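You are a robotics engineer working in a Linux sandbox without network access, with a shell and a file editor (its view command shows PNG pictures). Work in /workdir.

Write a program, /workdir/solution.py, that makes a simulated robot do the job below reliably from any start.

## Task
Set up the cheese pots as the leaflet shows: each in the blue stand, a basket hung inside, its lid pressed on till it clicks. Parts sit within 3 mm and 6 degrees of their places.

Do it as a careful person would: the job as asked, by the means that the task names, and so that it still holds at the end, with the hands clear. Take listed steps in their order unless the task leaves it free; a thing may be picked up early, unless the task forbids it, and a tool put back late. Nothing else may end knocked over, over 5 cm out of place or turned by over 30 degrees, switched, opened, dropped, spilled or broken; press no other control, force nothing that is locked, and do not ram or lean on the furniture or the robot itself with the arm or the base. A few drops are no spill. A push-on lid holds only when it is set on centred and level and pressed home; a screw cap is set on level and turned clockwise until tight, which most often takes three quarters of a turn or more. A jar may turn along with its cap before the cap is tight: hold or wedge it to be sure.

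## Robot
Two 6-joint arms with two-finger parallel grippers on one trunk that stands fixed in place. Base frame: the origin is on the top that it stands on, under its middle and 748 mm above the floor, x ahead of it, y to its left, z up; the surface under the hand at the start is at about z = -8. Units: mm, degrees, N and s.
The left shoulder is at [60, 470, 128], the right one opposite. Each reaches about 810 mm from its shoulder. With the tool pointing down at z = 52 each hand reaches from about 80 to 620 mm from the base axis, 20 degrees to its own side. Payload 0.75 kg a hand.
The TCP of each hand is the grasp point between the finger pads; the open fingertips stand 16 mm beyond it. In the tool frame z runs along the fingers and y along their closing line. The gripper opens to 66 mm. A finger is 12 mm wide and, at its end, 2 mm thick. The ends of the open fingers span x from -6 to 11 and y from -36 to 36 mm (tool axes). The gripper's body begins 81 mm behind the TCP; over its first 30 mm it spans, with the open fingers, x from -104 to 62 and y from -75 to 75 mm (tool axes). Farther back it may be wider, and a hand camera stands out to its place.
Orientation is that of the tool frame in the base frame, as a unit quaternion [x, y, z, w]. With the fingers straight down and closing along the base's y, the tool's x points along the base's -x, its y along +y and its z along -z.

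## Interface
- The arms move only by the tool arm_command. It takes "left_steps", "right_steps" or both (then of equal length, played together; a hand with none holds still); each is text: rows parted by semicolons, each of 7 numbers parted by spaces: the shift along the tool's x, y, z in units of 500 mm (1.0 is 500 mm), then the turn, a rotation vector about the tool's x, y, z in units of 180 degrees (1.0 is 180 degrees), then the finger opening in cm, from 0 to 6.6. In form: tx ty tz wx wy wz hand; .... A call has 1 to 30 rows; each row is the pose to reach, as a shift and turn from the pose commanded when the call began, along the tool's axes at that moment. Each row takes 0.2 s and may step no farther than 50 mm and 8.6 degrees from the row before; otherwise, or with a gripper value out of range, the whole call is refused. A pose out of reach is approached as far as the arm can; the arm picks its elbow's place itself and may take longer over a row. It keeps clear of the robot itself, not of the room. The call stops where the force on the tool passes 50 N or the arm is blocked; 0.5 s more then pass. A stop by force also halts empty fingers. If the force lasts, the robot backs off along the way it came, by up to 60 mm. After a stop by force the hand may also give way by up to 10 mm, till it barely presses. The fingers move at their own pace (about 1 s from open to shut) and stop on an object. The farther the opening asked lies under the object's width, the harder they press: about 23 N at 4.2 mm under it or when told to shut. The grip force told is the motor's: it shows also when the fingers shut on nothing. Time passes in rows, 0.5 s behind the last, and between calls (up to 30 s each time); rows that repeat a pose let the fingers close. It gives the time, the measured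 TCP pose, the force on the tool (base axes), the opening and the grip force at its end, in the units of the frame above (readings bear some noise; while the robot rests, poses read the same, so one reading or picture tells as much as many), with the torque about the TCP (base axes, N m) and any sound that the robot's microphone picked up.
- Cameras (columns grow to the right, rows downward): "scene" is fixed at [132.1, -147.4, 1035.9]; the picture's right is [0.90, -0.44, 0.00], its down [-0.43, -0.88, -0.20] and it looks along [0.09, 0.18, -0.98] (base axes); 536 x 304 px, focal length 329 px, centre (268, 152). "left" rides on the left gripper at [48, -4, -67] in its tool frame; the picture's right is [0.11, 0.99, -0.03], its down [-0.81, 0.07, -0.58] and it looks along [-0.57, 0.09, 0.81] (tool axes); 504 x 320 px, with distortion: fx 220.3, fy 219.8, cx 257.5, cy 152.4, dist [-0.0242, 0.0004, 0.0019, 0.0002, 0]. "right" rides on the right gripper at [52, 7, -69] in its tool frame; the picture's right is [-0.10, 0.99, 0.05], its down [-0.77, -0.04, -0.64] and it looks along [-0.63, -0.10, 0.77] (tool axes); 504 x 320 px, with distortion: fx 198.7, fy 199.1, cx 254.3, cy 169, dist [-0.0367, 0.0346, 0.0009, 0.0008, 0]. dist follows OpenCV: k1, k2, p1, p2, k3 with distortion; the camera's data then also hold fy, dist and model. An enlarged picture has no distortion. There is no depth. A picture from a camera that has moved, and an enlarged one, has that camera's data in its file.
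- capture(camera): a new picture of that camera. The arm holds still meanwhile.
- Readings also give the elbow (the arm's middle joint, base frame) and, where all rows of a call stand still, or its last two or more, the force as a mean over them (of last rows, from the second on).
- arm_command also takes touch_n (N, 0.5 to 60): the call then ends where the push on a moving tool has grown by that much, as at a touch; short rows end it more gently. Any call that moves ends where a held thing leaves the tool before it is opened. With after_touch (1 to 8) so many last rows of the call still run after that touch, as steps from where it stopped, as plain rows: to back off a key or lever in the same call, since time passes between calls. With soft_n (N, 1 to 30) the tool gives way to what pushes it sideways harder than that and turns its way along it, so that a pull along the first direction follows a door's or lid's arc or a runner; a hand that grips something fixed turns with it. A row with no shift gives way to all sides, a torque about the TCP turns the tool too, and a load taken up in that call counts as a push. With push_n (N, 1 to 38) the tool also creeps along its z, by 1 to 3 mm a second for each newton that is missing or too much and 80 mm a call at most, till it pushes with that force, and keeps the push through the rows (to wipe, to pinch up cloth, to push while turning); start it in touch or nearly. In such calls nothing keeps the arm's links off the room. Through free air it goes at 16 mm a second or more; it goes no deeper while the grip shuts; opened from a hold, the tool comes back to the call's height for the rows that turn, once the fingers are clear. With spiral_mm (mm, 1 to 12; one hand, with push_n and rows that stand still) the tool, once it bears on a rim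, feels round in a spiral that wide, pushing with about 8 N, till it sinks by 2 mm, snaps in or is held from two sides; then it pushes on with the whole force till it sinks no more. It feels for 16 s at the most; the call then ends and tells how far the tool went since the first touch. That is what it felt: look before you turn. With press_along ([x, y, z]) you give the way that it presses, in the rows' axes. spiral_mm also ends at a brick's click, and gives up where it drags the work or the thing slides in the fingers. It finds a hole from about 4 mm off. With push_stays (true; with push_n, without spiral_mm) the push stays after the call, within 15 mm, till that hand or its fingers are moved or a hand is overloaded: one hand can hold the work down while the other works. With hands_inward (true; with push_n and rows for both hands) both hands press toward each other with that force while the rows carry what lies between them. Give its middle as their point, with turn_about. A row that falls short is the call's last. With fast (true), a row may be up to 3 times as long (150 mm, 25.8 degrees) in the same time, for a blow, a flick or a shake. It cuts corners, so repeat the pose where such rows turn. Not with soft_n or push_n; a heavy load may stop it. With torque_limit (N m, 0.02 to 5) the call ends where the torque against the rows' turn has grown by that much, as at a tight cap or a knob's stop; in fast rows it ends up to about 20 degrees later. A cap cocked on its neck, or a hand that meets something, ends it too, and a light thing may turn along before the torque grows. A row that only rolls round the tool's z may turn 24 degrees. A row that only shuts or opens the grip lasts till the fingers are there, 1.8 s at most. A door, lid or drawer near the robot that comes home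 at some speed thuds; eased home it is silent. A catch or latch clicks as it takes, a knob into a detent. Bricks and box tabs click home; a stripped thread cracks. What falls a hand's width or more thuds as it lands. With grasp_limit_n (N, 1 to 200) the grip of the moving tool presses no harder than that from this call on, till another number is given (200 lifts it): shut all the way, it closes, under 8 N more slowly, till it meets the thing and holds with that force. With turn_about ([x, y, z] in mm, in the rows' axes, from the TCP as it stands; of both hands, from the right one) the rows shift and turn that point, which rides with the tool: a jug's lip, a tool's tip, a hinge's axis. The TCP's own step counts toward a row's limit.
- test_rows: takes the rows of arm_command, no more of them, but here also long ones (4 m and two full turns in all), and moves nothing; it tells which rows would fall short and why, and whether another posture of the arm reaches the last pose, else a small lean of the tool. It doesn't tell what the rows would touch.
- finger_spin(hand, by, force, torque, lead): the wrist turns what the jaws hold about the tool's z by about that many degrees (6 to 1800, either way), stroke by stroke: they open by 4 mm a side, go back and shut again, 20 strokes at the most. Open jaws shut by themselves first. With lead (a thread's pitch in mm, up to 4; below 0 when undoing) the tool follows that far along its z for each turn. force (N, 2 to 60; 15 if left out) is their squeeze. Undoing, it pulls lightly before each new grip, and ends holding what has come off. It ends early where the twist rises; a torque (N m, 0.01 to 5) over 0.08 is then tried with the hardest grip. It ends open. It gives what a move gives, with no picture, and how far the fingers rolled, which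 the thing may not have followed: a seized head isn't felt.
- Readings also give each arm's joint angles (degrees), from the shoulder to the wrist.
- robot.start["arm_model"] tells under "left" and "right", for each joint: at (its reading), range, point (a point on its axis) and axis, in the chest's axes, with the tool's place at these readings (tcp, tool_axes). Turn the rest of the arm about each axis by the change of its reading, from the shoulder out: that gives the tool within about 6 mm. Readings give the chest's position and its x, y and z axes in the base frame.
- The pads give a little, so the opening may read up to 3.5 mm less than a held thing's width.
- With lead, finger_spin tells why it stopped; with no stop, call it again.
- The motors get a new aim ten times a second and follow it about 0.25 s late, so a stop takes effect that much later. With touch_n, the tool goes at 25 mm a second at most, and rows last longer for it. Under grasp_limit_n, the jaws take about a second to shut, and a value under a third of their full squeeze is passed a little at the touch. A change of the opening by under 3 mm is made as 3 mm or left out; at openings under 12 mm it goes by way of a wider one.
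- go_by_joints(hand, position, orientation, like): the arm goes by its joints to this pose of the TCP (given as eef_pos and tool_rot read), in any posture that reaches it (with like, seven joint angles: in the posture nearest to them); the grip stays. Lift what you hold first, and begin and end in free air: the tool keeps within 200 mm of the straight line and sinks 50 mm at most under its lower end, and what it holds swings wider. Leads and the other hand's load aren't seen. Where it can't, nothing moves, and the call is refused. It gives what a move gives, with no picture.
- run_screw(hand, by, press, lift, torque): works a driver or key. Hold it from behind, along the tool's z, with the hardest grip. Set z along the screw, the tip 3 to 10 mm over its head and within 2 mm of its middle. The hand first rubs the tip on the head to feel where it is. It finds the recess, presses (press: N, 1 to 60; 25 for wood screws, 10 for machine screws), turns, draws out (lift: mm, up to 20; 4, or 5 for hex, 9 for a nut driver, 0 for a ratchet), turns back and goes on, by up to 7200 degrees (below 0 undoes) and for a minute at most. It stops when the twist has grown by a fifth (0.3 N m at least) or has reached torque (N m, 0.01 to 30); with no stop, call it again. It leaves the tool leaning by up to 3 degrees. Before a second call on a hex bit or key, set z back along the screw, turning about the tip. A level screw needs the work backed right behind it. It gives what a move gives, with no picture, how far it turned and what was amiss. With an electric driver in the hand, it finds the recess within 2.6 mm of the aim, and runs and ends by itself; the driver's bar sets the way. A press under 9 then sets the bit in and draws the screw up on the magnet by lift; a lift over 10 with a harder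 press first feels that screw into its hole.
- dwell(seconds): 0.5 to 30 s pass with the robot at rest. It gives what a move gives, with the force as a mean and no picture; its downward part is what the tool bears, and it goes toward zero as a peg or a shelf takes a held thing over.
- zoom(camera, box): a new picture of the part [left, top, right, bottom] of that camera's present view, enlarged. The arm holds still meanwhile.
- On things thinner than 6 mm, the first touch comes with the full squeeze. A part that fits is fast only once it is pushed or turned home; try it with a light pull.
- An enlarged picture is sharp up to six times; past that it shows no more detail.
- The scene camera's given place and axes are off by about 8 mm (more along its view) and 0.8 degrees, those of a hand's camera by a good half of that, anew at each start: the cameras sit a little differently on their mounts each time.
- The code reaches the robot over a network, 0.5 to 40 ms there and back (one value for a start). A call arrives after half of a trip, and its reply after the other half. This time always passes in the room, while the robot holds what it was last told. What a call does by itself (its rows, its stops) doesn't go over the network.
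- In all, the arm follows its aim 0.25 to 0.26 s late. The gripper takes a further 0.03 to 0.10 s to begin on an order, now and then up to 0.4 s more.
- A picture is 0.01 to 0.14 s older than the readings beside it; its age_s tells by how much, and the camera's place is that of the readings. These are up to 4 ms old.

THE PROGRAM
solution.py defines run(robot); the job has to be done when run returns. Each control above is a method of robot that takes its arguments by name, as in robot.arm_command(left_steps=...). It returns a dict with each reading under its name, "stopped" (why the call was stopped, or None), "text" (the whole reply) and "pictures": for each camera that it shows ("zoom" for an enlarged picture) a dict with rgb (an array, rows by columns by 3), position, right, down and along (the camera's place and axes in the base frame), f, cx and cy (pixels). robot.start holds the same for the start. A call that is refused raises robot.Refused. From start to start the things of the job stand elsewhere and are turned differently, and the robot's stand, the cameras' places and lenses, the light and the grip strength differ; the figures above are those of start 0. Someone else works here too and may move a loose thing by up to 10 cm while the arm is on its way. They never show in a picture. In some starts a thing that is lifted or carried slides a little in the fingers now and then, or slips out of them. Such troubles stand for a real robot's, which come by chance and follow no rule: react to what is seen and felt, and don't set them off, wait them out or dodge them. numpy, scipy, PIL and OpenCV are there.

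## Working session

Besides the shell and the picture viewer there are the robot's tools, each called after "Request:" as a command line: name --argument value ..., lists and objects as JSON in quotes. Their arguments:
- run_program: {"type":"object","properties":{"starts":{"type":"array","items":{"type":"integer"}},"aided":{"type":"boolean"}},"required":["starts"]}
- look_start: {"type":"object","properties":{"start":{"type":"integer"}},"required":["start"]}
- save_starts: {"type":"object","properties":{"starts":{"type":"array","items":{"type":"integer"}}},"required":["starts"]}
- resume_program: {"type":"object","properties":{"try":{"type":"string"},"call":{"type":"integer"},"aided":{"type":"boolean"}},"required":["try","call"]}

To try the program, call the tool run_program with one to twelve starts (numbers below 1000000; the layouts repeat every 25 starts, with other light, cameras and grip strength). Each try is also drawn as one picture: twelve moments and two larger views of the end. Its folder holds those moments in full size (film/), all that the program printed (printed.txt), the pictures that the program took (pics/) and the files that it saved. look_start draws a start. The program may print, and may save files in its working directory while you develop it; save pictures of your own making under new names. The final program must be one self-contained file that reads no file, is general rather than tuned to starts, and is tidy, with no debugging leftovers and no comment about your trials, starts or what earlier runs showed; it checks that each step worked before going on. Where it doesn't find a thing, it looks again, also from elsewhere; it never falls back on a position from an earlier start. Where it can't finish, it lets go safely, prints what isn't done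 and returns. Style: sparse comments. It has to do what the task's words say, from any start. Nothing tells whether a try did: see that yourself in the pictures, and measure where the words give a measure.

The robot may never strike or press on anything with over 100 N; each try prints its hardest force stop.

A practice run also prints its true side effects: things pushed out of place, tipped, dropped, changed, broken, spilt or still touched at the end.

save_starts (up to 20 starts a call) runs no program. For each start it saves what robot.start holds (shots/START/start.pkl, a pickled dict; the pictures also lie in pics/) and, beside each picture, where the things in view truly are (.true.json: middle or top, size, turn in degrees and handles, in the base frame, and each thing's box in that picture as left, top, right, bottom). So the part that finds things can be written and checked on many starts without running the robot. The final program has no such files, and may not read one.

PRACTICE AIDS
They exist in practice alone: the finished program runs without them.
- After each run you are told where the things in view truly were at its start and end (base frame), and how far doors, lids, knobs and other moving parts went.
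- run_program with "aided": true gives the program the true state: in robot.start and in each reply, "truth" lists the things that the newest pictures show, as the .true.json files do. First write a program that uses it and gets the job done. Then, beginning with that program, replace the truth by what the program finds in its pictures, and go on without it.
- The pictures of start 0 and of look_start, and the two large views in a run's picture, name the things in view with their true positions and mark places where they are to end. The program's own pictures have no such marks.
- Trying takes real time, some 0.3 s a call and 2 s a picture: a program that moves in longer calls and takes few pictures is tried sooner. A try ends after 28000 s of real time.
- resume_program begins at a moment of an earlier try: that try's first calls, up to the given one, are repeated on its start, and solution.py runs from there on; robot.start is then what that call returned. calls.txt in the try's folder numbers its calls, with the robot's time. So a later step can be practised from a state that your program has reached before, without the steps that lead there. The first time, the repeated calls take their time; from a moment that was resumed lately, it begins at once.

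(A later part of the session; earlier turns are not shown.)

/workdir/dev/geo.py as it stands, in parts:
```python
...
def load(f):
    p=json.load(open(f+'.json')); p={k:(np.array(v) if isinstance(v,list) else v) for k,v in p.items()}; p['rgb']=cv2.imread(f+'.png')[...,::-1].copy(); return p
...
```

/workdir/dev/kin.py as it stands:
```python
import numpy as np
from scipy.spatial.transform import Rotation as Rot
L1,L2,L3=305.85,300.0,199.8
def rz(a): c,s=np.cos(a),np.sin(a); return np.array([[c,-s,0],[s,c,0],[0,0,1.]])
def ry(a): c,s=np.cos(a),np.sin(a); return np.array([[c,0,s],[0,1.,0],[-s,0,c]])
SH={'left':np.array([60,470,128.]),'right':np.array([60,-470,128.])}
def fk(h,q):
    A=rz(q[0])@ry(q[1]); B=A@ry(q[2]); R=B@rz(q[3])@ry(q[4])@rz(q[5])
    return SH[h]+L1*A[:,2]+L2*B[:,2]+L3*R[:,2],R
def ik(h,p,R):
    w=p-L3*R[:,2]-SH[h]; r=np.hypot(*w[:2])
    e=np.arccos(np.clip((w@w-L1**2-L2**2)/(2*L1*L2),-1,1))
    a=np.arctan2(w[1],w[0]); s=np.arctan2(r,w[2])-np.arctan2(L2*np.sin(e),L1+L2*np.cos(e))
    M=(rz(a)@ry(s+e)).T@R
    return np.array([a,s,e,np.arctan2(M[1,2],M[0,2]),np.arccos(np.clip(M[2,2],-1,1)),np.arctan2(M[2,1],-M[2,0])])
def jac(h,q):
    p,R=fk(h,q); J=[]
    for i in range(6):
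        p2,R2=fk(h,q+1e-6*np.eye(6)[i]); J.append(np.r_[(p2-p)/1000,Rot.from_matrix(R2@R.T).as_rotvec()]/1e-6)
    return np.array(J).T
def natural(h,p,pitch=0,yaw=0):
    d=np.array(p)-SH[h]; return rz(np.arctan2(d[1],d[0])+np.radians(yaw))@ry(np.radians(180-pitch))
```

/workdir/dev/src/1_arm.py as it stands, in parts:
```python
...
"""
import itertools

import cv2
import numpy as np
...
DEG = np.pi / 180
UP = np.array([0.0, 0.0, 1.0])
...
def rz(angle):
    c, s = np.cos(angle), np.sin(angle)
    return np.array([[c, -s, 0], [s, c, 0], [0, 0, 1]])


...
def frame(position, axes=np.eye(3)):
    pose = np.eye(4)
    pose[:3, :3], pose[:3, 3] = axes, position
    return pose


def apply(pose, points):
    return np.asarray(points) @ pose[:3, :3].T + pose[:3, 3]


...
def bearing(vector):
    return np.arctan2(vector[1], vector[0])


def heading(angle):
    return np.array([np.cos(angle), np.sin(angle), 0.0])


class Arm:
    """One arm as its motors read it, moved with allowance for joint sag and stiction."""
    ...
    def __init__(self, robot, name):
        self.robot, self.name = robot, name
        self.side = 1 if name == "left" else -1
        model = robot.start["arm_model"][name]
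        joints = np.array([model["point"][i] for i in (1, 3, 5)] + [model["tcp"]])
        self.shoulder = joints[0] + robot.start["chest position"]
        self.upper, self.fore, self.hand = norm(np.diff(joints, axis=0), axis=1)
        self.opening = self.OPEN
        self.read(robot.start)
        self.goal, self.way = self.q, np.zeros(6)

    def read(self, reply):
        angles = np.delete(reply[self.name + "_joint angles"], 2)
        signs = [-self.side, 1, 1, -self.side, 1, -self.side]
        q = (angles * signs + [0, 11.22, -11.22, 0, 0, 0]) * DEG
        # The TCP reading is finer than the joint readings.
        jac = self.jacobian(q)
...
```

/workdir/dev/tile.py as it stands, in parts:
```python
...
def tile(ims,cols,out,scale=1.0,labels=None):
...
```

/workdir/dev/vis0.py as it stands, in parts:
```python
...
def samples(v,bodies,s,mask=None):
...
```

```bash
cd /workdir && cat dev/rec.py && cat dev/x_survey.py && cat dev/vis0.py && cat dev/an2.py && cat dev/tile.py
```

```text
# ---- development recorder (not part of the final program)
import pickle as _pickle, traceback as _tb
np.set_printoptions(precision=2,suppress=True,linewidth=220)
_REC=[]; _LOG=[]; _SNAP={}
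def dbg(*a): _LOG.append('[%d] '%len(_REC)+' '.join(('%.2f'%x if isinstance(x,float) else str(x)) for x in a))
class _Rec:
    def __init__(s,robot): s._r=robot; s.start=robot.start; s.Refused=robot.Refused; s.truth=robot.start.get('truth')
    def __getattr__(s,n):
        def call(**k):
            r=getattr(s._r,n)(**k); s.truth=r.get('truth') or s.truth
            _REC.append((n,k,{**r,'pictures':{c:{a:b for a,b in p.items() if a!='rgb'} for c,p in r['pictures'].items()}}))
            odd={a:b for a,b in r.items() if b and not a.startswith(('left_','right_','chest','left joints','right joints')) and a not in('text','clock','truth','pictures','taken')}
            if odd: dbg('REPLY',odd)
            return r
        return call
_run=run
def run(robot):
    global ROBOT
    ROBOT=_Rec(robot)
    try: _run(ROBOT)
    except Exception: dbg(_tb.format_exc()); print(_tb.format_exc()[-600:]); raise
    finally:
        _pickle.dump(({**robot.start,'pictures':{}},_REC,_SNAP),open('rec.pkl','wb')); open('dbg.txt','w').write('\n'.join(_LOG)+'\n')

def vantage(arm,az,r,z,pitch):
    a=-arm.side*az*DEG
    return frame(arm.shoulder*[1,1,0]+r*heading(a)+z*UP,rz(a)@ry(np.pi-pitch*DEG))
def run(robot):
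    arms=[Arm(robot,n) for n in('left','right')]
    for a in arms: a.move(raised(a.pose,max(0,200-a.pose[2,3])),vantage(a,0,220,220,0))
    for a in arms:
        for v in ((5,240,260,-15),(55,240,260,-15),(105,240,260,-15),(90,240,270,20),(65,260,270,22),(42,260,270,20),(12,240,270,15)):
            a.move(vantage(a,*v)); robot.capture(camera=a.name)
        for T in (vantage(a,65,480,130,0),vantage(a,40,250,110,0)):
            a.move(raised(T,16)); o=[]
            for i in range(3): a.settle(T); o.append((a.pose-T)[:3,3]@rz(a.q[0]))
            D=raised(a.pose,-20); a.move(D,pace=4); dbg(a.name,*o,'down',(a.pose-D)[:3,3]@rz(a.q[0])); a.move(T)
        a.move(vantage(a,0,220,220,0))
import cv2,numpy as np
from scipy.spatial.transform import Rotation as Rot
from kin import rz,ry
G=dict(half=92.,sh=28.,pitch=44.,hole=32.3,pr=29.,pin=23.4,ph=62.,lr=29.8,lh=21.5,br=25.2,bin=20.,bh=50.)
def turn(w): return cv2.Rodrigues(np.asarray(w,float))[0]
class View:
    def __init__(s,pic):
        s.rgb=pic['rgb']; s.h,s.w=s.rgb.shape[:2]
        s.f=np.array([pic['f'],pic.get('fy',pic['f'])]); s.c=np.array([pic['cx'],pic['cy']])-.5
        s.dist=np.array(pic.get('dist',np.zeros(5)))
        u,_,vt=np.linalg.svd(np.c_[pic['right'],pic['down'],pic['along']]); s.R=u@vt; s.p=np.array(pic['position'],float)
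        s.img=np.log(s.rgb.astype(np.float32)+25)
    def pix(s,Xc):
        z=np.maximum(Xc[...,2],1); x,y=Xc[...,0]/z,Xc[...,1]/z; r2=np.minimum(x*x+y*y,3.2); k1,k2,p1,p2,k3=s.dist
        g=1+r2*(k1+r2*(k2+r2*k3))
        return np.stack([x*g+2*p1*x*y+p2*(r2+2*x*x),y*g+p1*(r2+2*y*y)+2*p2*x*y],-1)*s.f+s.c
    def proj(s,X): return s.pix((X-s.p)@s.R)
def ring(r,z,n,c=(0,0)):
    a=(np.arange(n)+.5)*2*np.pi/n; return np.c_[c[0]+r*np.cos(a),c[1]+r*np.sin(a),np.full(n,z)],np.c_[-np.sin(a),np.cos(a),0*a]
def line(a,b,n):
    a,b=np.array(a,float),np.array(b,float); t=(np.arange(n)[:,None]+.5)/n; return a+t*(b-a),np.tile((b-a)/np.linalg.norm(b-a),(n,1))
def sides(eye,r,z0,z1,n):
    a=np.arctan2(eye[1],eye[0]); d=np.hypot(*eye[:2])
    if d<r*1.1: return []
    return [line([r*np.cos(b),r*np.sin(b),z0],[r*np.cos(b),r*np.sin(b),z1],n) for b in (a+np.arccos(r/d),a-np.arccos(r/d))]
def facing(PT,eye,want=True):
    P,T=PT; m=(np.sum((eye-P)[:,:2]*np.c_[T[:,1],-T[:,0]],1)>0)==want; return P[m],T[m]
def curves(kind,eye):
    g=G;C=[]
    if kind=='stand':
        h=g['half']; K=[(-h,-h),(h,-h),(h,h),(-h,h)]
        for i in range(4):
            C+=[('top',facing(line([*K[i-1],g['sh']],[*K[i],g['sh']],30),eye,False)),('foot',facing(line([*K[i-1],0],[*K[i],0],30),eye))]
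            C+=[('hole',ring(g['hole'],g['sh'],40,np.array(K[i])/h*g['pitch']))]
    if kind=='pot':
        C+=[('pin',ring(g['pin'],g['ph'],36)),('pfoot',facing(ring(g['pr'],1,36),eye))]+[('pside',l) for l in sides(eye,g['pr'],4,50,8)]
    if kind=='lid':
        C+=[('ltop',ring(g['lr'],g['lh'],40)),('lfoot',facing(ring(g['lr'],0,40),eye))]
    if kind=='basket':
        C+=[('btop',facing(ring(g['br'],g['bh'],36),eye,False)),('bin',ring(g['bin'],g['bh'],36))]
    return C
def hidden(kind,eye,P):
    if kind=='stand':
        t=np.clip((np.array([28,14.])[:,None]-eye[2])/(P[:,2]-eye[2]),0,1); Q=eye+t[...,None]*(P-eye)
        return ((np.abs(Q[...,:2]).max(-1)<93)&(t<1)).any(0)
    r,h={'pot':(31,63),'lid':(32,23),'basket':(27,51)}[kind]
    d=P-eye; t0=(h-eye[2])/d[:,2]; t=np.clip(-(d[:,:2]@eye[:2])/np.sum(d[:,:2]**2,1),t0,1)
    return (t0<1)&(np.hypot(*(eye[:2]+t[:,None]*d[:,:2]).T)<r)
def samples(v,bodies,s,mask=None):
    out=[]
    for i,(kind,p,R) in enumerate(bodies):
        for name,(P,T) in curves(kind,(v.p-p)@R/s):
            out+=[(i,name,a,s*R@a+p,R@b) for a,b in zip(P,T)]
    I,N,L,X,T=[np.array(a) for a in zip(*out)]
    u=v.proj(X); ok=(u>4).all(1)&(u<[v.w-5,v.h-5]).all(1)&(((X-v.p)@v.R[:,2])>20)
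    for i,(kind,p,R) in enumerate(bodies): ok&=~(hidden(kind,(v.p-p)@R/s,(X-p)@R/s)&(I!=i))
    if mask is not None:
        k=np.clip(u.round().astype(int),0,[v.w-1,v.h-1]); ok&=~mask[k[:,1],k[:,0]]
    t=v.proj(X+.1*T)-u; t/=np.linalg.norm(t,axis=1)[:,None]+1e-12
    return [a[ok] for a in (I,N,L,X,u,np.c_[t[:,1],-t[:,0]])]
def profile(v,u,n,L,step=.5):
    o=np.arange(-L-1,L+1+1e-6,step); t=np.c_[-n[:,1],n[:,0]]; acc=0
    for a in(-1.2,0,1.2):
        q=(u[:,None]+a*t[:,None]+o[None,:,None]*n[:,None]).astype(np.float32); acc=acc+cv2.remap(v.img,q,None,cv2.INTER_LINEAR,borderMode=cv2.BORDER_REPLICATE)/3
    g=np.linalg.norm(acc[:,4:]-acc[:,:-4],axis=2); return o[2:-2],g
def edges(v,u,n,L):
    o,g=profile(v,u,n,L); pk=(g[:,1:-1]>g[:,:-2])&(g[:,1:-1]>=g[:,2:])
    k=np.argmax(pk*g[:,1:-1]*np.exp(-.5*(o[1:-1]/(.7*L))**2),1)+1; i=np.arange(len(u)); a,b,c=g[i,k-1],g[i,k],g[i,k+1]
    return o[k]+.25*np.clip((c-a)/np.maximum(2*b-a-c,1e-6),-1,1),np.where(pk[i,k-1],b,0)
def coarse(v,u,n,L=30):
    im=cv2.GaussianBlur(v.img,(0,0),1.2); ch=np.dstack([im.mean(2)*.5,im[...,0]-im[...,2],2*im[...,1]-im[...,0]-im[...,2]])
    gx,gy=cv2.Sobel(ch,-1,1,0)/8,cv2.Sobel(ch,-1,0,1)/8
    sh=np.stack(np.meshgrid(*[np.arange(-L,L+1,1.5)]*2),-1).reshape(-1,2); q=(u[None]+sh[:,None]).astype(np.float32)
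    a,b=cv2.remap(gx,q,None,1),cv2.remap(gy,q,None,1)
    g=np.linalg.norm(a*n[:,0,None]+b*n[:,1,None],axis=2)-np.linalg.norm(a*n[:,1,None]-b*n[:,0,None],axis=2)
    return sh[np.argmax(np.clip(g,-.05,.05).sum(1))]
def fingermask(v):
    g=cv2.GaussianBlur(v.rgb.max(2),(0,0),1.5); m=cv2.morphologyEx((g<85).astype(np.uint8),cv2.MORPH_OPEN,np.ones((5,5)))
    n,l=cv2.connectedComponents(m); keep=[i for i in set(l[-1]) if i]; m=np.isin(l,keep); m=np.maximum.accumulate(m,0)
    return cv2.dilate(m.astype(np.uint8),np.ones((11,11)))>0
def locate(v,bodies,s,mask,first=True):
    if first:
        I,N,L,X,u,n=samples(v,bodies,s,mask); d=coarse(v,u,n)/v.f*.85; v.R=v.R@turn([d[1],-d[0],0])
    for Lp in ((10,8,6,4,3,2.5) if first else (3,2.5)):
        I,N,L,X,u,n=samples(v,bodies,s,mask); o,g=edges(v,u,n,Lp); tgt=u+o[:,None]*n; x=np.zeros(6)
        f=lambda x:np.sum((v.pix((X-v.p-x[:3])@(turn(x[3:]/100)@v.R))-tgt)*n,1)
        for it in range(6):
            r=f(x); J=np.array([(f(x+.01*e)-r)/.01 for e in np.eye(6)]).T; w=np.clip(g/.15,0,1)/(1+(r/(Lp*(1 if it<1 else .25)))**2)
            x-=np.linalg.solve(J.T@(J*w[:,None])+np.eye(6)*.02*Lp,J.T@(w*r))
        r=f(x); v.p=v.p+x[:3]; v.R=turn(x[3:]/100)@v.R
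    return dict(I=I,N=N,L=L,tgt=tgt,n=n,r=r,w=w)
def show(v,bodies,s,mask=None,k=2):
    im=cv2.resize(v.rgb[...,::-1],None,fx=k,fy=k,interpolation=cv2.INTER_CUBIC)
    for u in samples(v,bodies,s,mask)[4]: cv2.circle(im,tuple(int(round(a)) for a in (u+.5)*k-.5),1,(0,0,255),-1)
    return im
import pickle,sys
from vis0 import *
from kin import *
from tile import tile
np.set_printoptions(precision=2,suppress=True,linewidth=200)
def bodies_of(T):
    st=[t for t in T if 'stand' in t['name']][0]; s=st['size'][0]/184
    H=dict(stand=28,pot=62,lid=21.5,basket=50); T=[t for t in T if t['name'].split()[-1] in H]
    z=np.mean([[t['foot_top_z'][0],t['centre'][2]-s*H[k]/2,t['foot_top_z'][1]-s*H[k]] for t in T for k in[t['name'].split()[-1]]])
    return [(t['name'].split()[-1],np.array([*t['centre'][:2],z]),rz(np.radians(t['yaw']))) for t in T],s
if __name__=='__main__':
  ims=[];ALL={}
  for s in (0,3,6):
    D=pickle.load(open(f'../runs/007_start{s}/log.pkl','rb')); B,sc=bodies_of(D['start']['truth']); ALL[s]=[]
    for k,e in enumerate(D['log']):
        h=e['cam']
        if h=='scene': continue
        v=View(e['pic']); p0,R0=v.p,v.R; m=fingermask(v); o=locate(v,B,sc,m)
        tp,tR=np.array(e['read'][h+'_eef_pos']),Rot.from_quat(e['read'][h+'_tool_rot']).as_matrix(); q=ik(h,tp,tR); A=rz(q[0])
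        dR=v.R@R0.T; dp=v.p+dR@(tp-p0)-tp
        if s==0: print(s,h,e['tag'],np.degrees(q).round(),'dp',dp@A,'dr',Rot.from_matrix(dR).as_rotvec(degrees=True)@A,len(o['r']),'%.2f'%np.mean(np.abs(o['r'])<.8))
        ALL[s].append(dict(h=h,q=q,p0=p0,R0=R0,p=v.p,R=v.R,tp=tp,tR=tR,o=o,tag=e['tag'],k=k))
        if k in(2,25): ims.append(show(v,B,sc,m))
  pickle.dump(ALL,open('all.pkl','wb')); tile(ims,2,'t.png',.75)
import sys,cv2,numpy as np
def tile(ims,cols,out,scale=1.0,labels=None):
    h=max(i.shape[0] for i in ims); w=max(i.shape[1] for i in ims)
    P=[]
    for k,i in enumerate(ims):
        c=np.zeros((h,w,3),np.uint8); c[:i.shape[0],:i.shape[1]]=i
        if scale!=1: c=cv2.resize(c,None,fx=scale,fy=scale,interpolation=cv2.INTER_CUBIC if scale>1 else cv2.INTER_AREA)
        if labels: cv2.putText(c,labels[k],(3,14),0,0.45,(0,255,255),1)
        P.append(c)
    while len(P)%cols:P.append(P[0]*0)
    cv2.imwrite(out,np.vstack([np.hstack(P[i:i+cols]) for i in range(0,len(P),cols)]))
if __name__=='__main__':
    cols=int(sys.argv[1]); sc=float(sys.argv[2]); fs=sys.argv[3:]
    tile([cv2.imread(f) for f in fs],cols,'/workdir/dev/t.png',sc,[f.split('/')[-1][:-4] for f in fs])
```

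View /workdir/start0/pics/000_scene.png

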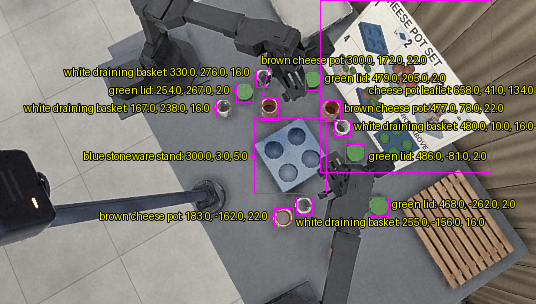

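```bash
cd /workdir && ls runs/011_start1 runs/011_start1/pics && python3 dev/tile.py 4 0.8 runs/011_start1/pics/*_left.png runs/011_start1/pics/*_right.png; cat shots/1/pics/000_scene.true.json | head -c 2500
```

```text
runs/011_start1:
calls.txt
dbg.txt
film
film.png
pics
printed.txt
rec.pkl
solution.py

runs/011_start1/pics:
000_left.json
000_left.png
000_right.json
000_right.png
000_scene.json
000_scene.png
005_left.json
005_left.png
007_left.json
007_left.png
010_left.json
010_left.png
012_left.json
012_left.png
014_left.json
014_left.png
017_left.json
017_left.png
019_left.json
019_left.png
040_right.json
040_right.png
042_right.json
042_right.png
045_right.json
045_right.png
047_right.json
047_right.png
049_right.json
049_right.png
052_right.json
052_right.png
054_right.json
054_right.png
{"time_s": 0.0, "things": [{"name": "blue stoneware stand", "centre": [293.0, -32.0, 7.0], "size": [185.0, 185.0, 28.0], "yaw": -94.0, "tilt": 0, "foot_top_z": [-7.0, 21.0], "box": [255, 149, 307, 198]}, {"name": "brown cheese pot", "centre": [283.0, -247.0, 24.0], "size": [58.0, 58.0, 62.0], "yaw": -170.0, "tilt": 0, "foot_top_z": [-7.0, 55.0]}, {"name": "white draining basket", "centre": [136.0, 152.0, 18.0], "size": [51.0, 51.0, 50.0], "yaw": 147.0, "tilt": 0, "foot_top_z": [-7.0, 43.0], "box": [224, 150, 236, 166]}, {"name": "brown cheese pot", "centre": [250.0, -361.0, 24.0], "size": [58.0, 58.0, 62.0], "yaw": 157.0, "tilt": 0, "foot_top_z": [-7.0, 55.0], "box": [316, 220, 333, 242]}, {"name": "white draining basket", "centre": [397.0, 160.0, 18.0], "size": [51.0, 51.0, 50.0], "yaw": -59.0, "tilt": 0, "foot_top_z": [-7.0, 43.0], "box": [273, 127, 285, 141]}, {"name": "brown cheese pot", "centre": [358.0, -338.0, 24.0], "size": [58.0, 58.0, 62.0], "yaw": -93.0, "tilt": 0, "foot_top_z":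 [-7.0, 55.0], "box": [335, 203, 351, 224]}, {"name": "white draining basket", "centre": [231.0, 211.0, 18.0], "size": [51.0, 51.0, 50.0], "yaw": 123.0, "tilt": 0, "foot_top_z": [-7.0, 43.0], "box": [236, 134, 248, 149]}, {"name": "brown cheese pot", "centre": [205.0, 340.0, 24.0], "size": [58.0, 58.0, 62.0], "yaw": 65.0, "tilt": 0, "foot_top_z": [-7.0, 55.0], "box": [216, 118, 230, 135]}, {"name": "white draining basket", "centre": [477.0, 37.0, 18.0], "size": [51.0, 51.0, 50.0], "yaw": 117.0, "tilt": 0, "foot_top_z": [-7.0, 43.0]}, {"name": "green lid", "centre": [504.0, 146.0, 4.0], "size": [60.0, 60.0, 22.0], "yaw": -7.0, "tilt": 0, "foot_top_z": [-7.0, 15.0], "box": [293, 124, 301, 136]}, {"name": "green lid", "centre": [437.0, 248.0, 4.0], "size": [60.0, 60.0, 22.0], "yaw": -85.0, "tilt": 0, "foot_top_z": [-7.0, 15.0], "box": [269, 117, 282, 128]}, {"name": "green lid", "centre": [485.0, -79.0, 4.0], "size": [60.0, 60.0, 22.0], "yaw": 0.0, "tilt": 0, "foot_top_z": [-7.0, 15.0], "box": [321, 155, 333, 168]}, {"name": "green lid", "centre": [469.0, -229.0, 4.0], "size": [60.0, 60.0, 22.0], "yaw": 102.0, "tilt": 0, "foot_top_z": [-7.0, 15.0], "box": [338, 179, 353, 193]}, {"name": "cheese pot leaflet", "centre": [656.0, 3.0, 116.0], "size": [389.0, 179.0, 246.0], "yaw": -89.0, "tilt": 0, "foot_top_z": [-7.0, 239.0], "box": [307, 69, 394, 171]}]}
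```

View /workdir/dev/t.png

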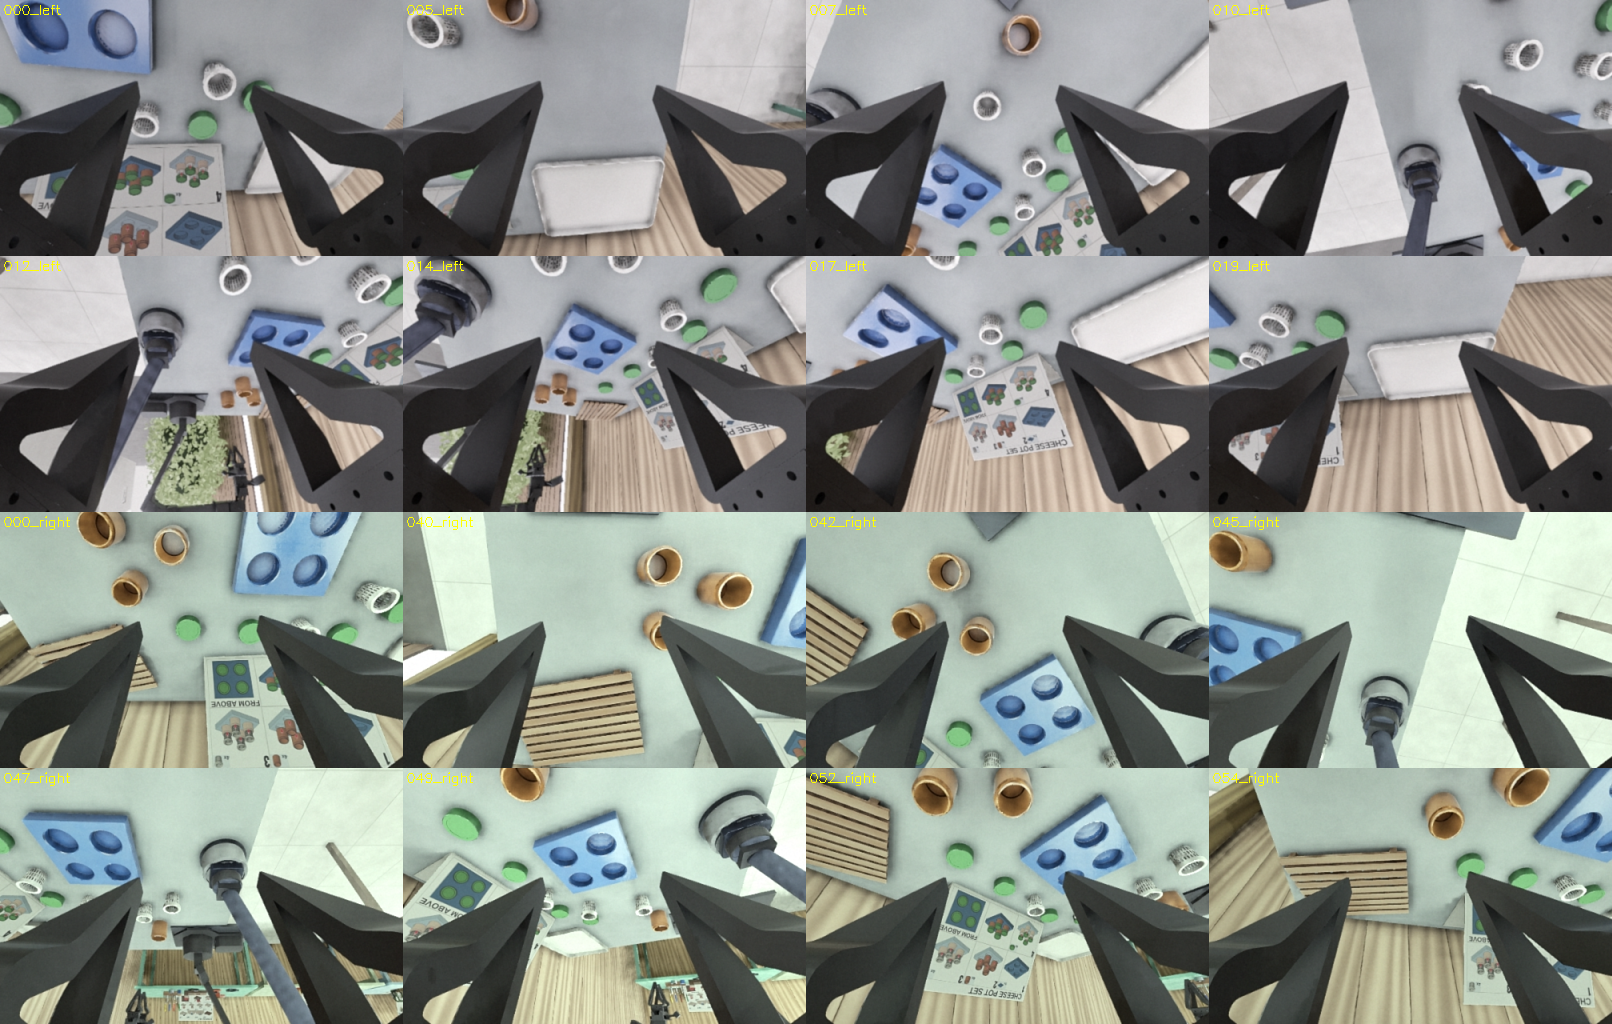

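```bash
cd /workdir && ls runs/*/pics/*zoom*.png | awk -F/ '{print $2}' | uniq -c; python3 dev/tile.py 4 0.7 $(ls runs/004_start7/pics/*zoom*.png | head -12)
```

```text
      6 004_start7
      4 005_start9
     15 006_start7
```

View /workdir/dev/t.png

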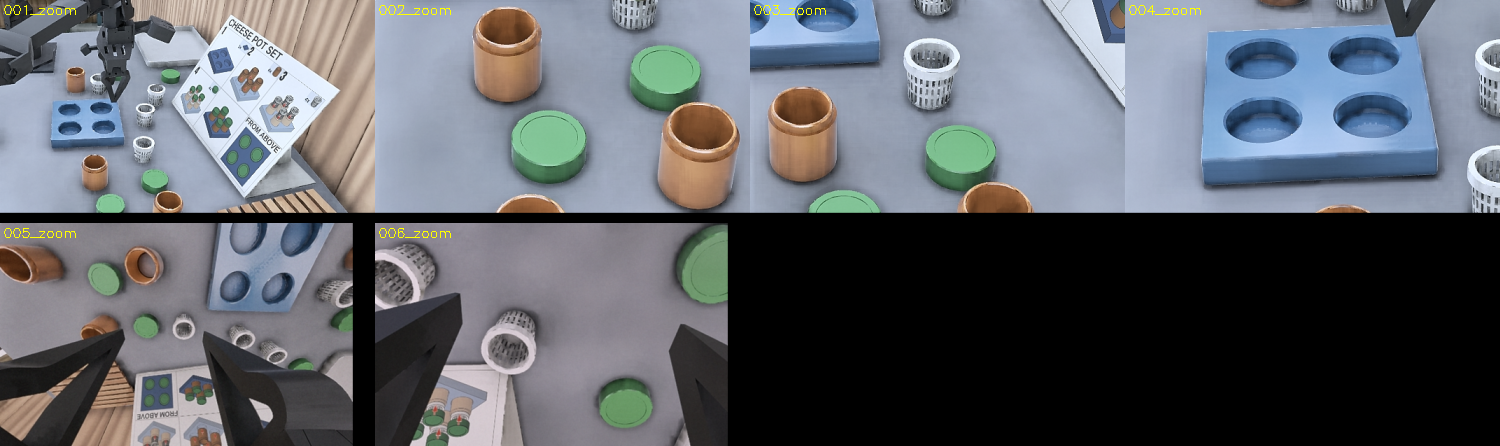

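```bash
cd /workdir && python3 - <<'E'
import pickle,json
s,rec,snap=pickle.load(open('runs/011_start1/rec.pkl','rb'))
print(s.keys())
print(rec[4][0],rec[4][1],{k:(v if k!='truth' else len(v)) for k,v in rec[4][2].items()})
print({k:(v if k not in('truth','text') else len(v)) for k,v in rec[3][2].items()})
print(open('runs/011_start1/pics/000_left.json').read())
E
```

```text
dict_keys(['stopped', 'text', 'clock', 'left_eef_pos', 'left_tool_rot', 'left_ft_force', 'left_moment', 'left_grip_width', 'left_grip_force', 'left_joint angles', 'left_elbow', 'right_eef_pos', 'right_tool_rot', 'right_ft_force', 'right_moment', 'right_grip_width', 'right_grip_force', 'right_joint angles', 'right_elbow', 'chest position', 'chest axes', 'truth', 'pictures', 'arm_model'])
arm_command {'left_steps': '0.000039 -0.007171 0.000013 -0.001154 0.000002 0.004590 6.600000; 0.000749 -0.028183 0.000199 -0.004537 0.000007 0.018046 6.600000; 0.003706 -0.061484 0.000955 -0.009919 0.000015 0.039452 6.600000; 0.010904 -0.104422 0.002782 -0.016933 0.000026 0.067348 6.600000; 0.023980 -0.153335 0.006088 -0.025101 0.000038 0.099835 6.600000; 0.043469 -0.203933 0.011007 -0.033866 0.000052 0.134697 6.600000; 0.068364 -0.251944 0.017285 -0.042631 0.000065 0.169559 6.600000; 0.096150 -0.293816 0.024287 -0.050799 0.000077 0.202045 6.600000; 0.123306 -0.327201 0.031127 -0.057813 0.000088 0.229942 6.600000; 0.146061 -0.351027 0.036858 -0.063195 0.000096 0.251348 6.600000; 0.161165 -0.365149 0.040661 -0.066578 0.000101 0.264804 6.600000; 0.166451 -0.369809 0.041991 -0.067732 0.000103 0.269393 6.600000; 0.166451 -0.369809 0.041991 -0.067732 0.000103 0.269393 6.600000'} {'stopped': None, 'text': "clock: 12.3\nleft_eef_pos: [199.0, 272.3, 257.1]\nleft_tool_rot: [0.455, 0.88, 0.062, -0.118]\nleft_ft_force: [0.9,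 -0.7, -1.2]\nleft_moment: [-0.03, -0.04, -0.04]\nleft_grip_width: 65.9\nleft_grip_force: 0.0\nleft_joint angles: [54.9, -12.1, 0.0, 99.1, 0.0, 108.4, 0.2]\nleft_elbow: [57.0, 474.1, 434.0]\nright_eef_pos: [279.6, -466.6, 220.0]\nright_tool_rot: [0.0, 1.0, -0.001, 0.003]\nright_ft_force: [3.6, 1.1, 2.5]\nright_moment: [0.02, 0.02, -0.03]\nright_grip_width: 65.9\nright_grip_force: 0.1\nright_joint angles: [1.0, -26.6, 0.0, 117.3, -0.1, 89.2, 0.9]\nright_elbow: [-21.0, -470.9, 422.9]\nleft joints allow a turn about the tool's z of: [170.0, -170.0]\nchest position: [0.0, 0.1, 128.1]\nchest axes: [[1.0, 0.0, 0.0], [0.0, 1.0, 0.0], [0.0, 0.0, 1.0]]", 'clock': 12.3, 'left_eef_pos': [199.0, 272.3, 257.1], 'left_tool_rot': [0.455, 0.88, 0.062, -0.118], 'left_ft_force': [0.9, -0.7, -1.2], 'left_moment': [-0.03, -0.04, -0.04], 'left_grip_width': 65.9, 'left_grip_force': 0.0, 'left_joint angles': [54.9, -12.1, 0.0, 99.1, 0.0, 108.4, 0.2], 'left_elbow': [57.0, 474.1, 434.0], 'right_eef_pos': [279.6, -466.6, 220.0], 'right_tool_rot': [0.0, 1.0, -0.001, 0.003], 'right_ft_force': [3.6, 1.1, 2.5], 'right_moment': [0.02, 0.02, -0.03], 'right_grip_width': 65.9, 'right_grip_force': 0.1, 'right_joint angles': [1.0, -26.6, 0.0, 117.3, -0.1, 89.2, 0.9], 'right_elbow': [-21.0, -470.9, 422.9], "left joints allow a turn about the tool's z of": [170.0, -170.0], 'chest position': [0.0, 0.1, 128.1], 'chest axes': [[1.0, 0.0, 0.0], [0.0, 1.0, 0.0], [0.0, 0.0, 1.0]], 'truth': 14, 'pictures': {}}
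{'stopped': None, 'text': 5, 'taken': '', 'truth': 15, 'pictures': {'left': {'position': array([268.9, 446.9, 337.6]), 'right': array([0.0401, 0.9945, 0.0968]), 'down': array([ 0.907 , -0.0769,  0.414 ]), 'along': array([ 0.4192,  0.0712, -0.9051]), 'f': 214.7, 'cx': 248.0, 'cy': 159.0, 'fy': 215.5, 'dist': array([-0.0377,  0.0014, -0.0003, -0.0007,  0.    ]), 'model': 'radial', 'age_s': 0.042}}}
{"position": [288.5, 101.9, 274.4], "right": [-0.0563, 0.9934, 0.1002], "down": [0.7793, -0.019, 0.6263], "along": [0.6241, 0.1134, -0.7731], "f": 214.7, "cx": 248.0, "cy": 159.0, "fy": 215.5, "dist": [-0.0377, 0.0014, -0.0003, -0.0007, 0], "model": "radial", "age_s": 0.054}
```

```bash
cd /workdir && cat > dev/src/2_shapes.py <<'E'


# Shapes at nominal size. Round parts are convex pieces, each as (radius, height) from the foot up.
PIECES = {
    "pot": [[(29.0, 1.0), (29.0, 53.0), (26.4, 60.0), (24.8, 62.0)]],
    "basket": [[(19.4, 0.5), (21.6, 40.0)], [(25.3, 40.0), (25.2, 49.8)]],
    "lid": [[(29.7, 0.0), (29.6, 21.2)]],
}
MOUTH = {"pot": (23.0, 61.6), "basket": (19.0, 49.4)}
RADIUS = {"stand": 92.0, "pot": 29.0, "basket": 25.2, "lid": 29.8}
HEIGHT = {"stand": 28.0, "pot": 62.0, "basket": 50.0, "lid": 21.5}
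SQUARE = np.array([[-1, -1, 0], [1, -1, 0], [1, 1, 0], [-1, 1, 0]])
HOLES = 44.0 * SQUARE
HOLE_RIM = (29.7, 25.6)
AROUND = np.array([heading(angle) for angle in np.arange(48) * np.pi / 24])


def stroke(start, end, count):
    """Samples of a straight edge, as rows of point and tangent."""
    way = np.subtract(end, start)
    shares = (np.arange(count)[:, None] + 0.5) / count
    return np.c_[start + shares * way, np.tile(way / norm(way), (count, 1))]


def ring(radius, height, middle=0.0, sense=1):
    return np.c_[middle + radius * AROUND + height * UP, sense * np.cross(UP, AROUND)]


def stand_outline(eye):
    corners = RADIUS["stand"] * SQUARE
    curves = [ring(*HOLE_RIM, hole, -1) for hole in HOLES]
    for start, end in zip(corners, np.roll(corners, -1, axis=0)):
        rise = UP * HEIGHT["stand"] * ((eye - start) @ (start + end) < 0)
        curves.append(stroke(start + rise, end + rise, 36))
    return np.vstack(curves)


def outline(kind, eye):
    """The edges that a thing shows to an eye, both in its own frame."""
    if kind == "stand":
        return stand_outline(eye)
    curves = [ring(*MOUTH[kind], sense=-1)] if kind in MOUTH and eye[2] > HEIGHT[kind] else []
    for piece in PIECES[kind]:
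        normals = np.vstack([[0, -1], np.diff(piece, axis=0)[:, ::-1] * [1, -1], [0, 1]])
        own = []
        for i, (radius, height) in enumerate(piece):
            below, above = (n[0] * (AROUND @ eye - radius) + n[1] * (eye[2] - height) > 0
                            for n in normals[i:i + 2])
            own.append(ring(radius, height, sense=np.where(above, 1, -1)[:, None])[below != above])
        (r0, z0), (r1, z1) = piece[:2]
        cosine = (r0 + (r1 - r0) * (eye[2] - z0) / (z1 - z0)) / (norm(eye[:2]) + 1e-6)
        if abs(cosine) < 0.95:
            for sense in (1, -1):
                out = heading(bearing(eye) + sense * np.arccos(cosine))
                ends = [r0 * out + z0 * UP, r1 * out + z1 * UP][::sense]
                own.append(stroke(*ends, int((z1 - z0) / 5) + 1))
        own = np.vstack(own)
        for other in PIECES[kind]:
            if other is not piece:
                own = own[~behind(other, eye, own[:, :3], 1.0)]
        curves.append(own)
    return np.vstack(curves)


def crossing(eye, rays, low, high):
    """The shares of the rays' lengths at which they enter and leave a slab or box."""
    ends = np.array([low - eye, high - eye])[:, None] / np.where(rays == 0, 1e-9, rays)
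    return ends.min(axis=0).max(axis=1).clip(0), ends.max(axis=0).min(axis=1).clip(None, 1)


def behind(piece, eye, points, margin):
    radii, heights = np.transpose(piece)
    rays = points - eye
    enter, leave = crossing(eye[2:], rays[:, 2:], heights[0], heights[-1] + margin / 2)
    nearest = np.clip(-rays[:, :2] @ eye[:2] / (np.sum(rays[:, :2] ** 2, axis=1) + 1e-9), enter, leave)
    return (enter < leave) & (norm(eye[:2] + nearest[:, None] * rays[:, :2], axis=1) < radii.max() + margin)


def hides(kind, eye, points, margin):
    if kind == "stand":
        corner = np.array([RADIUS[kind] + margin] * 2 + [HEIGHT[kind]])
        return np.less(*crossing(eye, points - eye, -corner, corner))
    return np.any([behind(piece, eye, points, margin) for piece in PIECES[kind]], axis=0)


def spread(kind, points):
    """How far points lie from a thing's axis, in a measure that fits its footprint."""
    return norm(points[..., :2], np.inf if kind == "stand" else 2, axis=-1)
E
cat > dev/src/3_sight.py <<'E'


def sample(image, pixels, how=cv2.INTER_LINEAR):
    return cv2.remap(image, pixels.astype(np.float32), None, how, borderMode=cv2.BORDER_REPLICATE)


class Camera:
    """A hand camera: its lens, its place on the tool and its colour cast."""

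    # One finger in the tool frame, measured from its pad: three sharp edges and all that it covers.
    FINGER_EDGES = [((6.5, 0.1, 16), (-3.4, 0.1, 16)), ((12.6, 15.8, -15), (6.5, 1.6, 16)),
                    ((-3.4, 0.1, 16), (-14.3, 3.1, -15))]
    FINGER = np.array([(-45, 12, -100), (-31.7, 7.8, -64.6), (-14.3, 3.1, -15), (-3.4, 0.1, 16),
                       (6.5, 0.1, 16), (6.5, 1.6, 16), (12.6, 15.8, -15), (14.4, 20, -24.3),
                       (20, 150, -24.3), (-45, 150, -100)])

    def __init__(self, picture, tool):
        self.shape = picture["rgb"].shape[:2]
        self.focal = np.array([picture["f"], picture.get("fy", picture["f"])])
        self.centre = np.array([picture["cx"], picture["cy"]]) - 0.5
        self.lens = np.array(picture.get("dist", np.zeros(5)))
        axes = Rotation.from_matrix(np.c_[picture["right"], picture["down"], picture["along"]])
        self.mount = inv(tool) @ frame(picture["position"], axes.as_matrix())
        self.cast = np.zeros(3, np.float32)

    def project(self, points):
        """Pixels of points that are given in the tool frame."""
        local = (points - self.mount[:3, 3]) @ self.mount[:3, :3]
        depth = np.maximum(local[..., 2], 1)
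        x, y = local[..., 0] / depth, local[..., 1] / depth
        k1, k2, p1, p2, k3 = self.lens
        r2 = np.minimum(x * x + y * y, 3.2)
        gain = 1 + r2 * (k1 + r2 * (k2 + r2 * k3)) + 2 * (p1 * y + p2 * x) * (r2 < 3.2)
        return np.stack([x * gain + p2 * r2, y * gain + p1 * r2], -1) * self.focal + self.centre

    def trace(self, points, tangents):
        """Pixels and outward normals of edge samples."""
        pixels = self.project(points)
        normals = (self.project(points + 0.1 * tangents) - pixels)[..., ::-1] * [-1, 1]
        return pixels, normals / (norm(normals, axis=-1, keepdims=True) + 1e-12)

    def clear(self, opening):
        """The part of the picture that the fingers leave free."""
        mask = np.zeros(self.shape, np.uint8)
        mask[1:-1, 1:-1] = 1
        rim = np.vstack([stroke(a, b, 12)[:, :3] for a, b in zip(self.FINGER, self.FINGER[1:])])
        for side in (1, -1):
            pixels = self.project((rim + [0, opening / 2, 0]) * [1, side, 1])
            cv2.fillPoly(mask, [pixels.round().astype(np.int32)], 0)
        return cv2.erode(mask, np.ones((7, 7), np.uint8))

    def calibrate(self, views):
        """Finds the camera's true place from the open fingers, which stay put in all views."""
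        grey = np.mean([view.image.mean(axis=2) for view in views], axis=0)
        edges = np.vstack([stroke(*(np.add(edge, [0, views[0].opening / 2, 0]) * [1, side, 1])[::side], 14)
                           for edge in self.FINGER_EDGES for side in (1, -1)])
        for reach, step, gap in ((15, 1.5, 3.5), (3, 0.5, 1.5), (0.6, 0.1, 1.0)):
            shifts = np.array(list(itertools.product(np.arange(-reach, reach + 0.01, step), repeat=3)))
            pixels, normals = self.trace(edges[:, :3] - shifts[:, None], edges[:, 3:])
            contrast = sample(grey, pixels + gap * normals) - sample(grey, pixels - gap * normals)
            self.mount[:3, 3] += shifts[np.argmax(np.tanh(1.5 * contrast).sum(axis=1))]


class View:
    """One picture, with the arm's readings at that moment."""

    CELL = 3.0
    GRID = np.dstack(np.meshgrid(np.arange(-210, 720, CELL), np.arange(-660, 660, CELL), [0.0]))
    OFFSETS = np.arange(-16, 16.1, 0.5)

    def __init__(self, arm, rgb):
        self.arm, self.camera, self.q, self.opening = arm, arm.camera, arm.q, arm.width
        self.image = np.log(rgb.astype(np.float32) + 25)
        self.slopes = [cv2.Sobel(self.image, -1, *order) / 4 for order in ((1, 0), (0, 1))]

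    @cached_property
    def clear(self):
        return self.camera.clear(self.opening)

    @cached_property
    def tones(self):
        """For each kind of thing, how much each pixel looks like it."""
        red, green, blue = cv2.split(cv2.GaussianBlur(self.image, (0, 0), 0.7) - self.camera.cast)
        return {"stand": np.clip(np.minimum(blue - red, 4 * (blue - green)) / 0.25 - 0.3, 0, 1),
                "pot": np.clip(np.minimum(2 * (red - green), red - blue) / 0.25 - 0.3, 0, 1),
                "lid": np.clip((green - np.maximum(red, blue)) / 0.15 - 0.3, 0, 1),
                "basket": 2 * np.minimum(np.minimum(red, green), blue)}

    def shows(self, pixels):
        return sample(self.clear, pixels, cv2.INTER_NEAREST) > 0

    def edges(self, pixels, normals):
        """Offsets and strengths of the edges that cross each sample's normal squarely."""
        line = pixels[:, None] + self.OFFSETS[:, None] * normals[:, None]
        dx, dy = (sample(slope, line, cv2.INTER_CUBIC) for slope in self.slopes)
        nx, ny = normals.T[:, :, None, None]
        across, along = norm(dx * nx + dy * ny, axis=2), norm(dx * ny - dy * nx, axis=2)
        before, after = np.roll(across, 1, axis=1), np.roll(across, -1, axis=1)
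        peaks = (across > before) & (across >= after) & self.shows(line)
        peaks[:, [0, -1]] = False
        offsets = self.OFFSETS + peaks * 0.25 * (after - before) / np.maximum(2 * across - before - after, 1e-6)
        return offsets, peaks * np.maximum(across - along, 0)

    def overhead(self, image, tool, height):
        """The image laid on a level plane, and where on that plane it is of use."""
        offset = self.GRID + UP * height - apply(tool, self.camera.mount[:3, 3])
        pixels = self.camera.project(apply(inv(tool), self.GRID + UP * height))
        steep = norm(offset[..., :2], axis=2) < -1.9 * offset[..., 2]
        return sample(image, pixels), self.shows(pixels) & steep

    def spot(self, kind, tool, scale):
        """Likely poses of upright things of one kind, with their scores, the best first."""
        top, seen = self.overhead(self.tones[kind], tool, scale * HEIGHT[kind])
        foot, foot_seen = self.overhead(self.tones[kind], tool, 0)
        radius = scale * RADIUS[kind]
        steps = self.CELL * np.arange(-(cells := int(1.6 * radius / self.CELL)), cells + 1)
        patch = np.dstack(np.meshgrid(steps, steps, [0.0]))

        def band(values, where, yaw, inner, outer):
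            reach = spread(kind, patch @ rz(yaw)) - radius
            kernel = np.clip(np.minimum(reach - inner, outer - reach) / self.CELL + 0.5, 0, 1)
            total, share = (cv2.filter2D(np.float32(layer), -1, kernel / kernel.sum())
                            for layer in (values * where, where))
            return total / np.maximum(share, 1e-3), share

        yaws, scores = np.arange(0, 90, 5 if kind == "stand" else 90) * DEG, []
        for yaw in yaws:
            inside, share = band(top, seen, yaw, -6 if kind == "basket" else -12, -1)
            outside, outer_share = band(np.minimum(top, foot), seen & foot_seen, yaw, 2, 10)
            score = inside - outside
            if kind == "basket":
                score = np.minimum(score, inside - band(top, seen, yaw, -30, -9)[0])
            scores.append(score * np.clip(np.minimum(share, outer_share) / 0.3 - 1.3, 0, 1))
        best = np.float32(np.max(scores, axis=0))
        peaks = np.argwhere((best > 0.3) & (best == cv2.dilate(best, np.ones(patch.shape[:2], np.uint8))))
        return sorted(((best[i, j], frame(self.GRID[i, j], rz(yaws[np.argmax([s[i, j] for s in scores])])))
                       for i, j in peaks), key=lambda found: -found[0])
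E
python3 - <<'E'
import re
p='/workdir/dev/src/1_arm.py'; s=open(p).read()
s=s.replace("import itertools\n","import itertools\nfrom functools import cached_property\n")
s=s.replace("""        self.goal, self.way = self.q, np.zeros(6)

    def read""","""        self.goal, self.way = self.q, np.zeros(6)
        self.camera = Camera(self.picture(), self.pose)

    def picture(self):
        return self.robot.capture(camera=self.name)["pictures"][self.name]

    def read""",1)
open(p,'w').write(s)
E
cat > dev/off.py <<'E'
# offline replay helpers
import glob,pickle,json,sys,os,time
for f in sorted(glob.glob('/workdir/dev/src/*.py')): exec(compile(open(f).read(),f,'exec'))
from tile import tile
np.set_printoptions(precision=2,suppress=True,linewidth=220)
def dbg(*a): print(*a)
def rgb_of(f): return cv2.imread(f)[...,::-1].copy()
class Fake:
    def __init__(s,d):
        s.d=d; s.start,s.rec,s.snap=pickle.load(open(d+'/rec.pkl','rb'))
    def capture(s,camera): return {'pictures':{camera:{**json.load(open(f'{s.d}/pics/000_{camera}.json')),'rgb':rgb_of(f'{s.d}/pics/000_{camera}.png')}}}
def load(d,lo=0,hi=10**9):
    R=Fake(d); arms={n:Arm(R,n) for n in('left','right')}; views=[]
    for i,(n,k,r) in enumerate(R.rec):
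        if 'left_eef_pos' in r:
            for a in arms.values(): a.read(r)
        if n=='capture' and k['camera'] in arms and lo<=i+1<=hi:
            rgb=rgb_of(f"{d}/pics/{i+1:03d}_{k['camera']}.png") if os.path.exists(f"{d}/pics/{i+1:03d}_{k['camera']}.png") else rgb_of(sorted(glob.glob(f"{d}/pics/*_{k['camera']}.png"))[1+sum(v.arm.name==k['camera'] for v in views)])
            v=View(arms[k['camera']],rgb); v.rgb=rgb; v.call=i+1; v.truth=r.get('truth'); views.append(v)
    return R,list(arms.values()),views
def things(T): return [(t['name'].split()[-1],np.array(t['centre'][:2]),t) for t in T or [] if t['name'].split()[-1] in RADIUS]
E
cat > dev/t1.py <<'E'
from off import *
ims=[]
for d in sorted(glob.glob('../runs/011_*'))[:6]:
    R,arms,views=load(d)
    for a in arms:
        V=[v for v in views if v.arm is a]; m0=a.camera.mount[:3,3].copy(); t=time.time(); a.camera.calibrate(V); print(d,a.name,[v.call for v in V],a.camera.mount[:3,3]-m0,a.camera.mount[:3,3],'%.2f'%(time.time()-t))
        im=np.clip(np.exp(np.mean([v.image for v in V],0))*1.5-25,0,255).astype(np.uint8)[...,::-1].copy()
        c,_=cv2.findContours(V[0].clear,cv2.RETR_LIST,cv2.CHAIN_APPROX_NONE); cv2.drawContours(im,c,-1,(0,0,255),1); ims.append(im)
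tile(ims,4,'t.png',.8)
E
cd dev && python3 t1.py; head -12 ../runs/011_start1/calls.txt | cut -c1-100
```

```text
../runs/011_start1 left [4, 6, 8, 10, 12, 14, 16] [ 1.1 -4.  -6.7] [ 49.04  -9.36 -73.78] 0.22
../runs/011_start1 right [31, 33, 35, 37, 39, 41, 43] [ 5.5 -6.3 -4.8] [ 55.58  -5.63 -72.24] 0.15
../runs/011_start12 left [4, 6, 8, 10, 12, 14, 16] [-4.9 -4.5  9.5] [ 43.29  -6.25 -60.19] 0.16
../runs/011_start12 right [31, 33, 35, 37, 39, 41, 43] [-11.5  -3.3   1.7] [ 36.24   2.63 -64.32] 0.13
../runs/011_start14 left [4, 6, 8, 10, 12, 14, 16] [-2.  -4.2 -0.8] [ 47.49  -6.71 -66.4 ] 0.13
../runs/011_start14 right [31, 33, 35, 37, 39, 41, 43] [-1.5 -1.4 -0.8] [ 47.59   6.98 -71.33] 0.13
../runs/011_start16 left [4, 6, 8, 10, 12, 14, 16] [-0.5 -3.3  0.5] [ 45.07  -3.54 -65.44] 0.14
../runs/011_start16 right [31, 33, 35, 37, 39, 41, 43] [ 1.9 -0.5 -1.7] [ 49.24   9.63 -70.76] 0.13
../runs/011_start18 left [4, 6, 8, 10, 12, 14, 16] [-4.8 -1.5  3.2] [ 44.39  -8.99 -66.34] 0.14
../runs/011_start18 right [31, 33, 35, 37, 39, 41, 43] [ 2.6 -0.4 -0.5] [ 53.29   4.03 -67.21] 0.14
../runs/011_start2 left [4, 6, 8, 10, 12, 14, 16] [-3.8  1.7 -4.6] [ 51.3   -5.12 -74.39] 0.13
../runs/011_start2 right [31, 33, 35, 37, 39, 41, 43] [ 1.8 -6.1 -2.6] [ 47.46   2.68 -69.79] 0.16
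1 4.1 s arm_command
2 7.5 s arm_command
3 9.2 s arm_command
4 9.2 s capture
5 12.3 s arm_command
6 12.3 s capture
7 15.4 s arm_command
8 15.4 s capture
9 18.0 s arm_command
10 18.0 s capture
11 20.1 s arm_command
12 20.1 s capture
```

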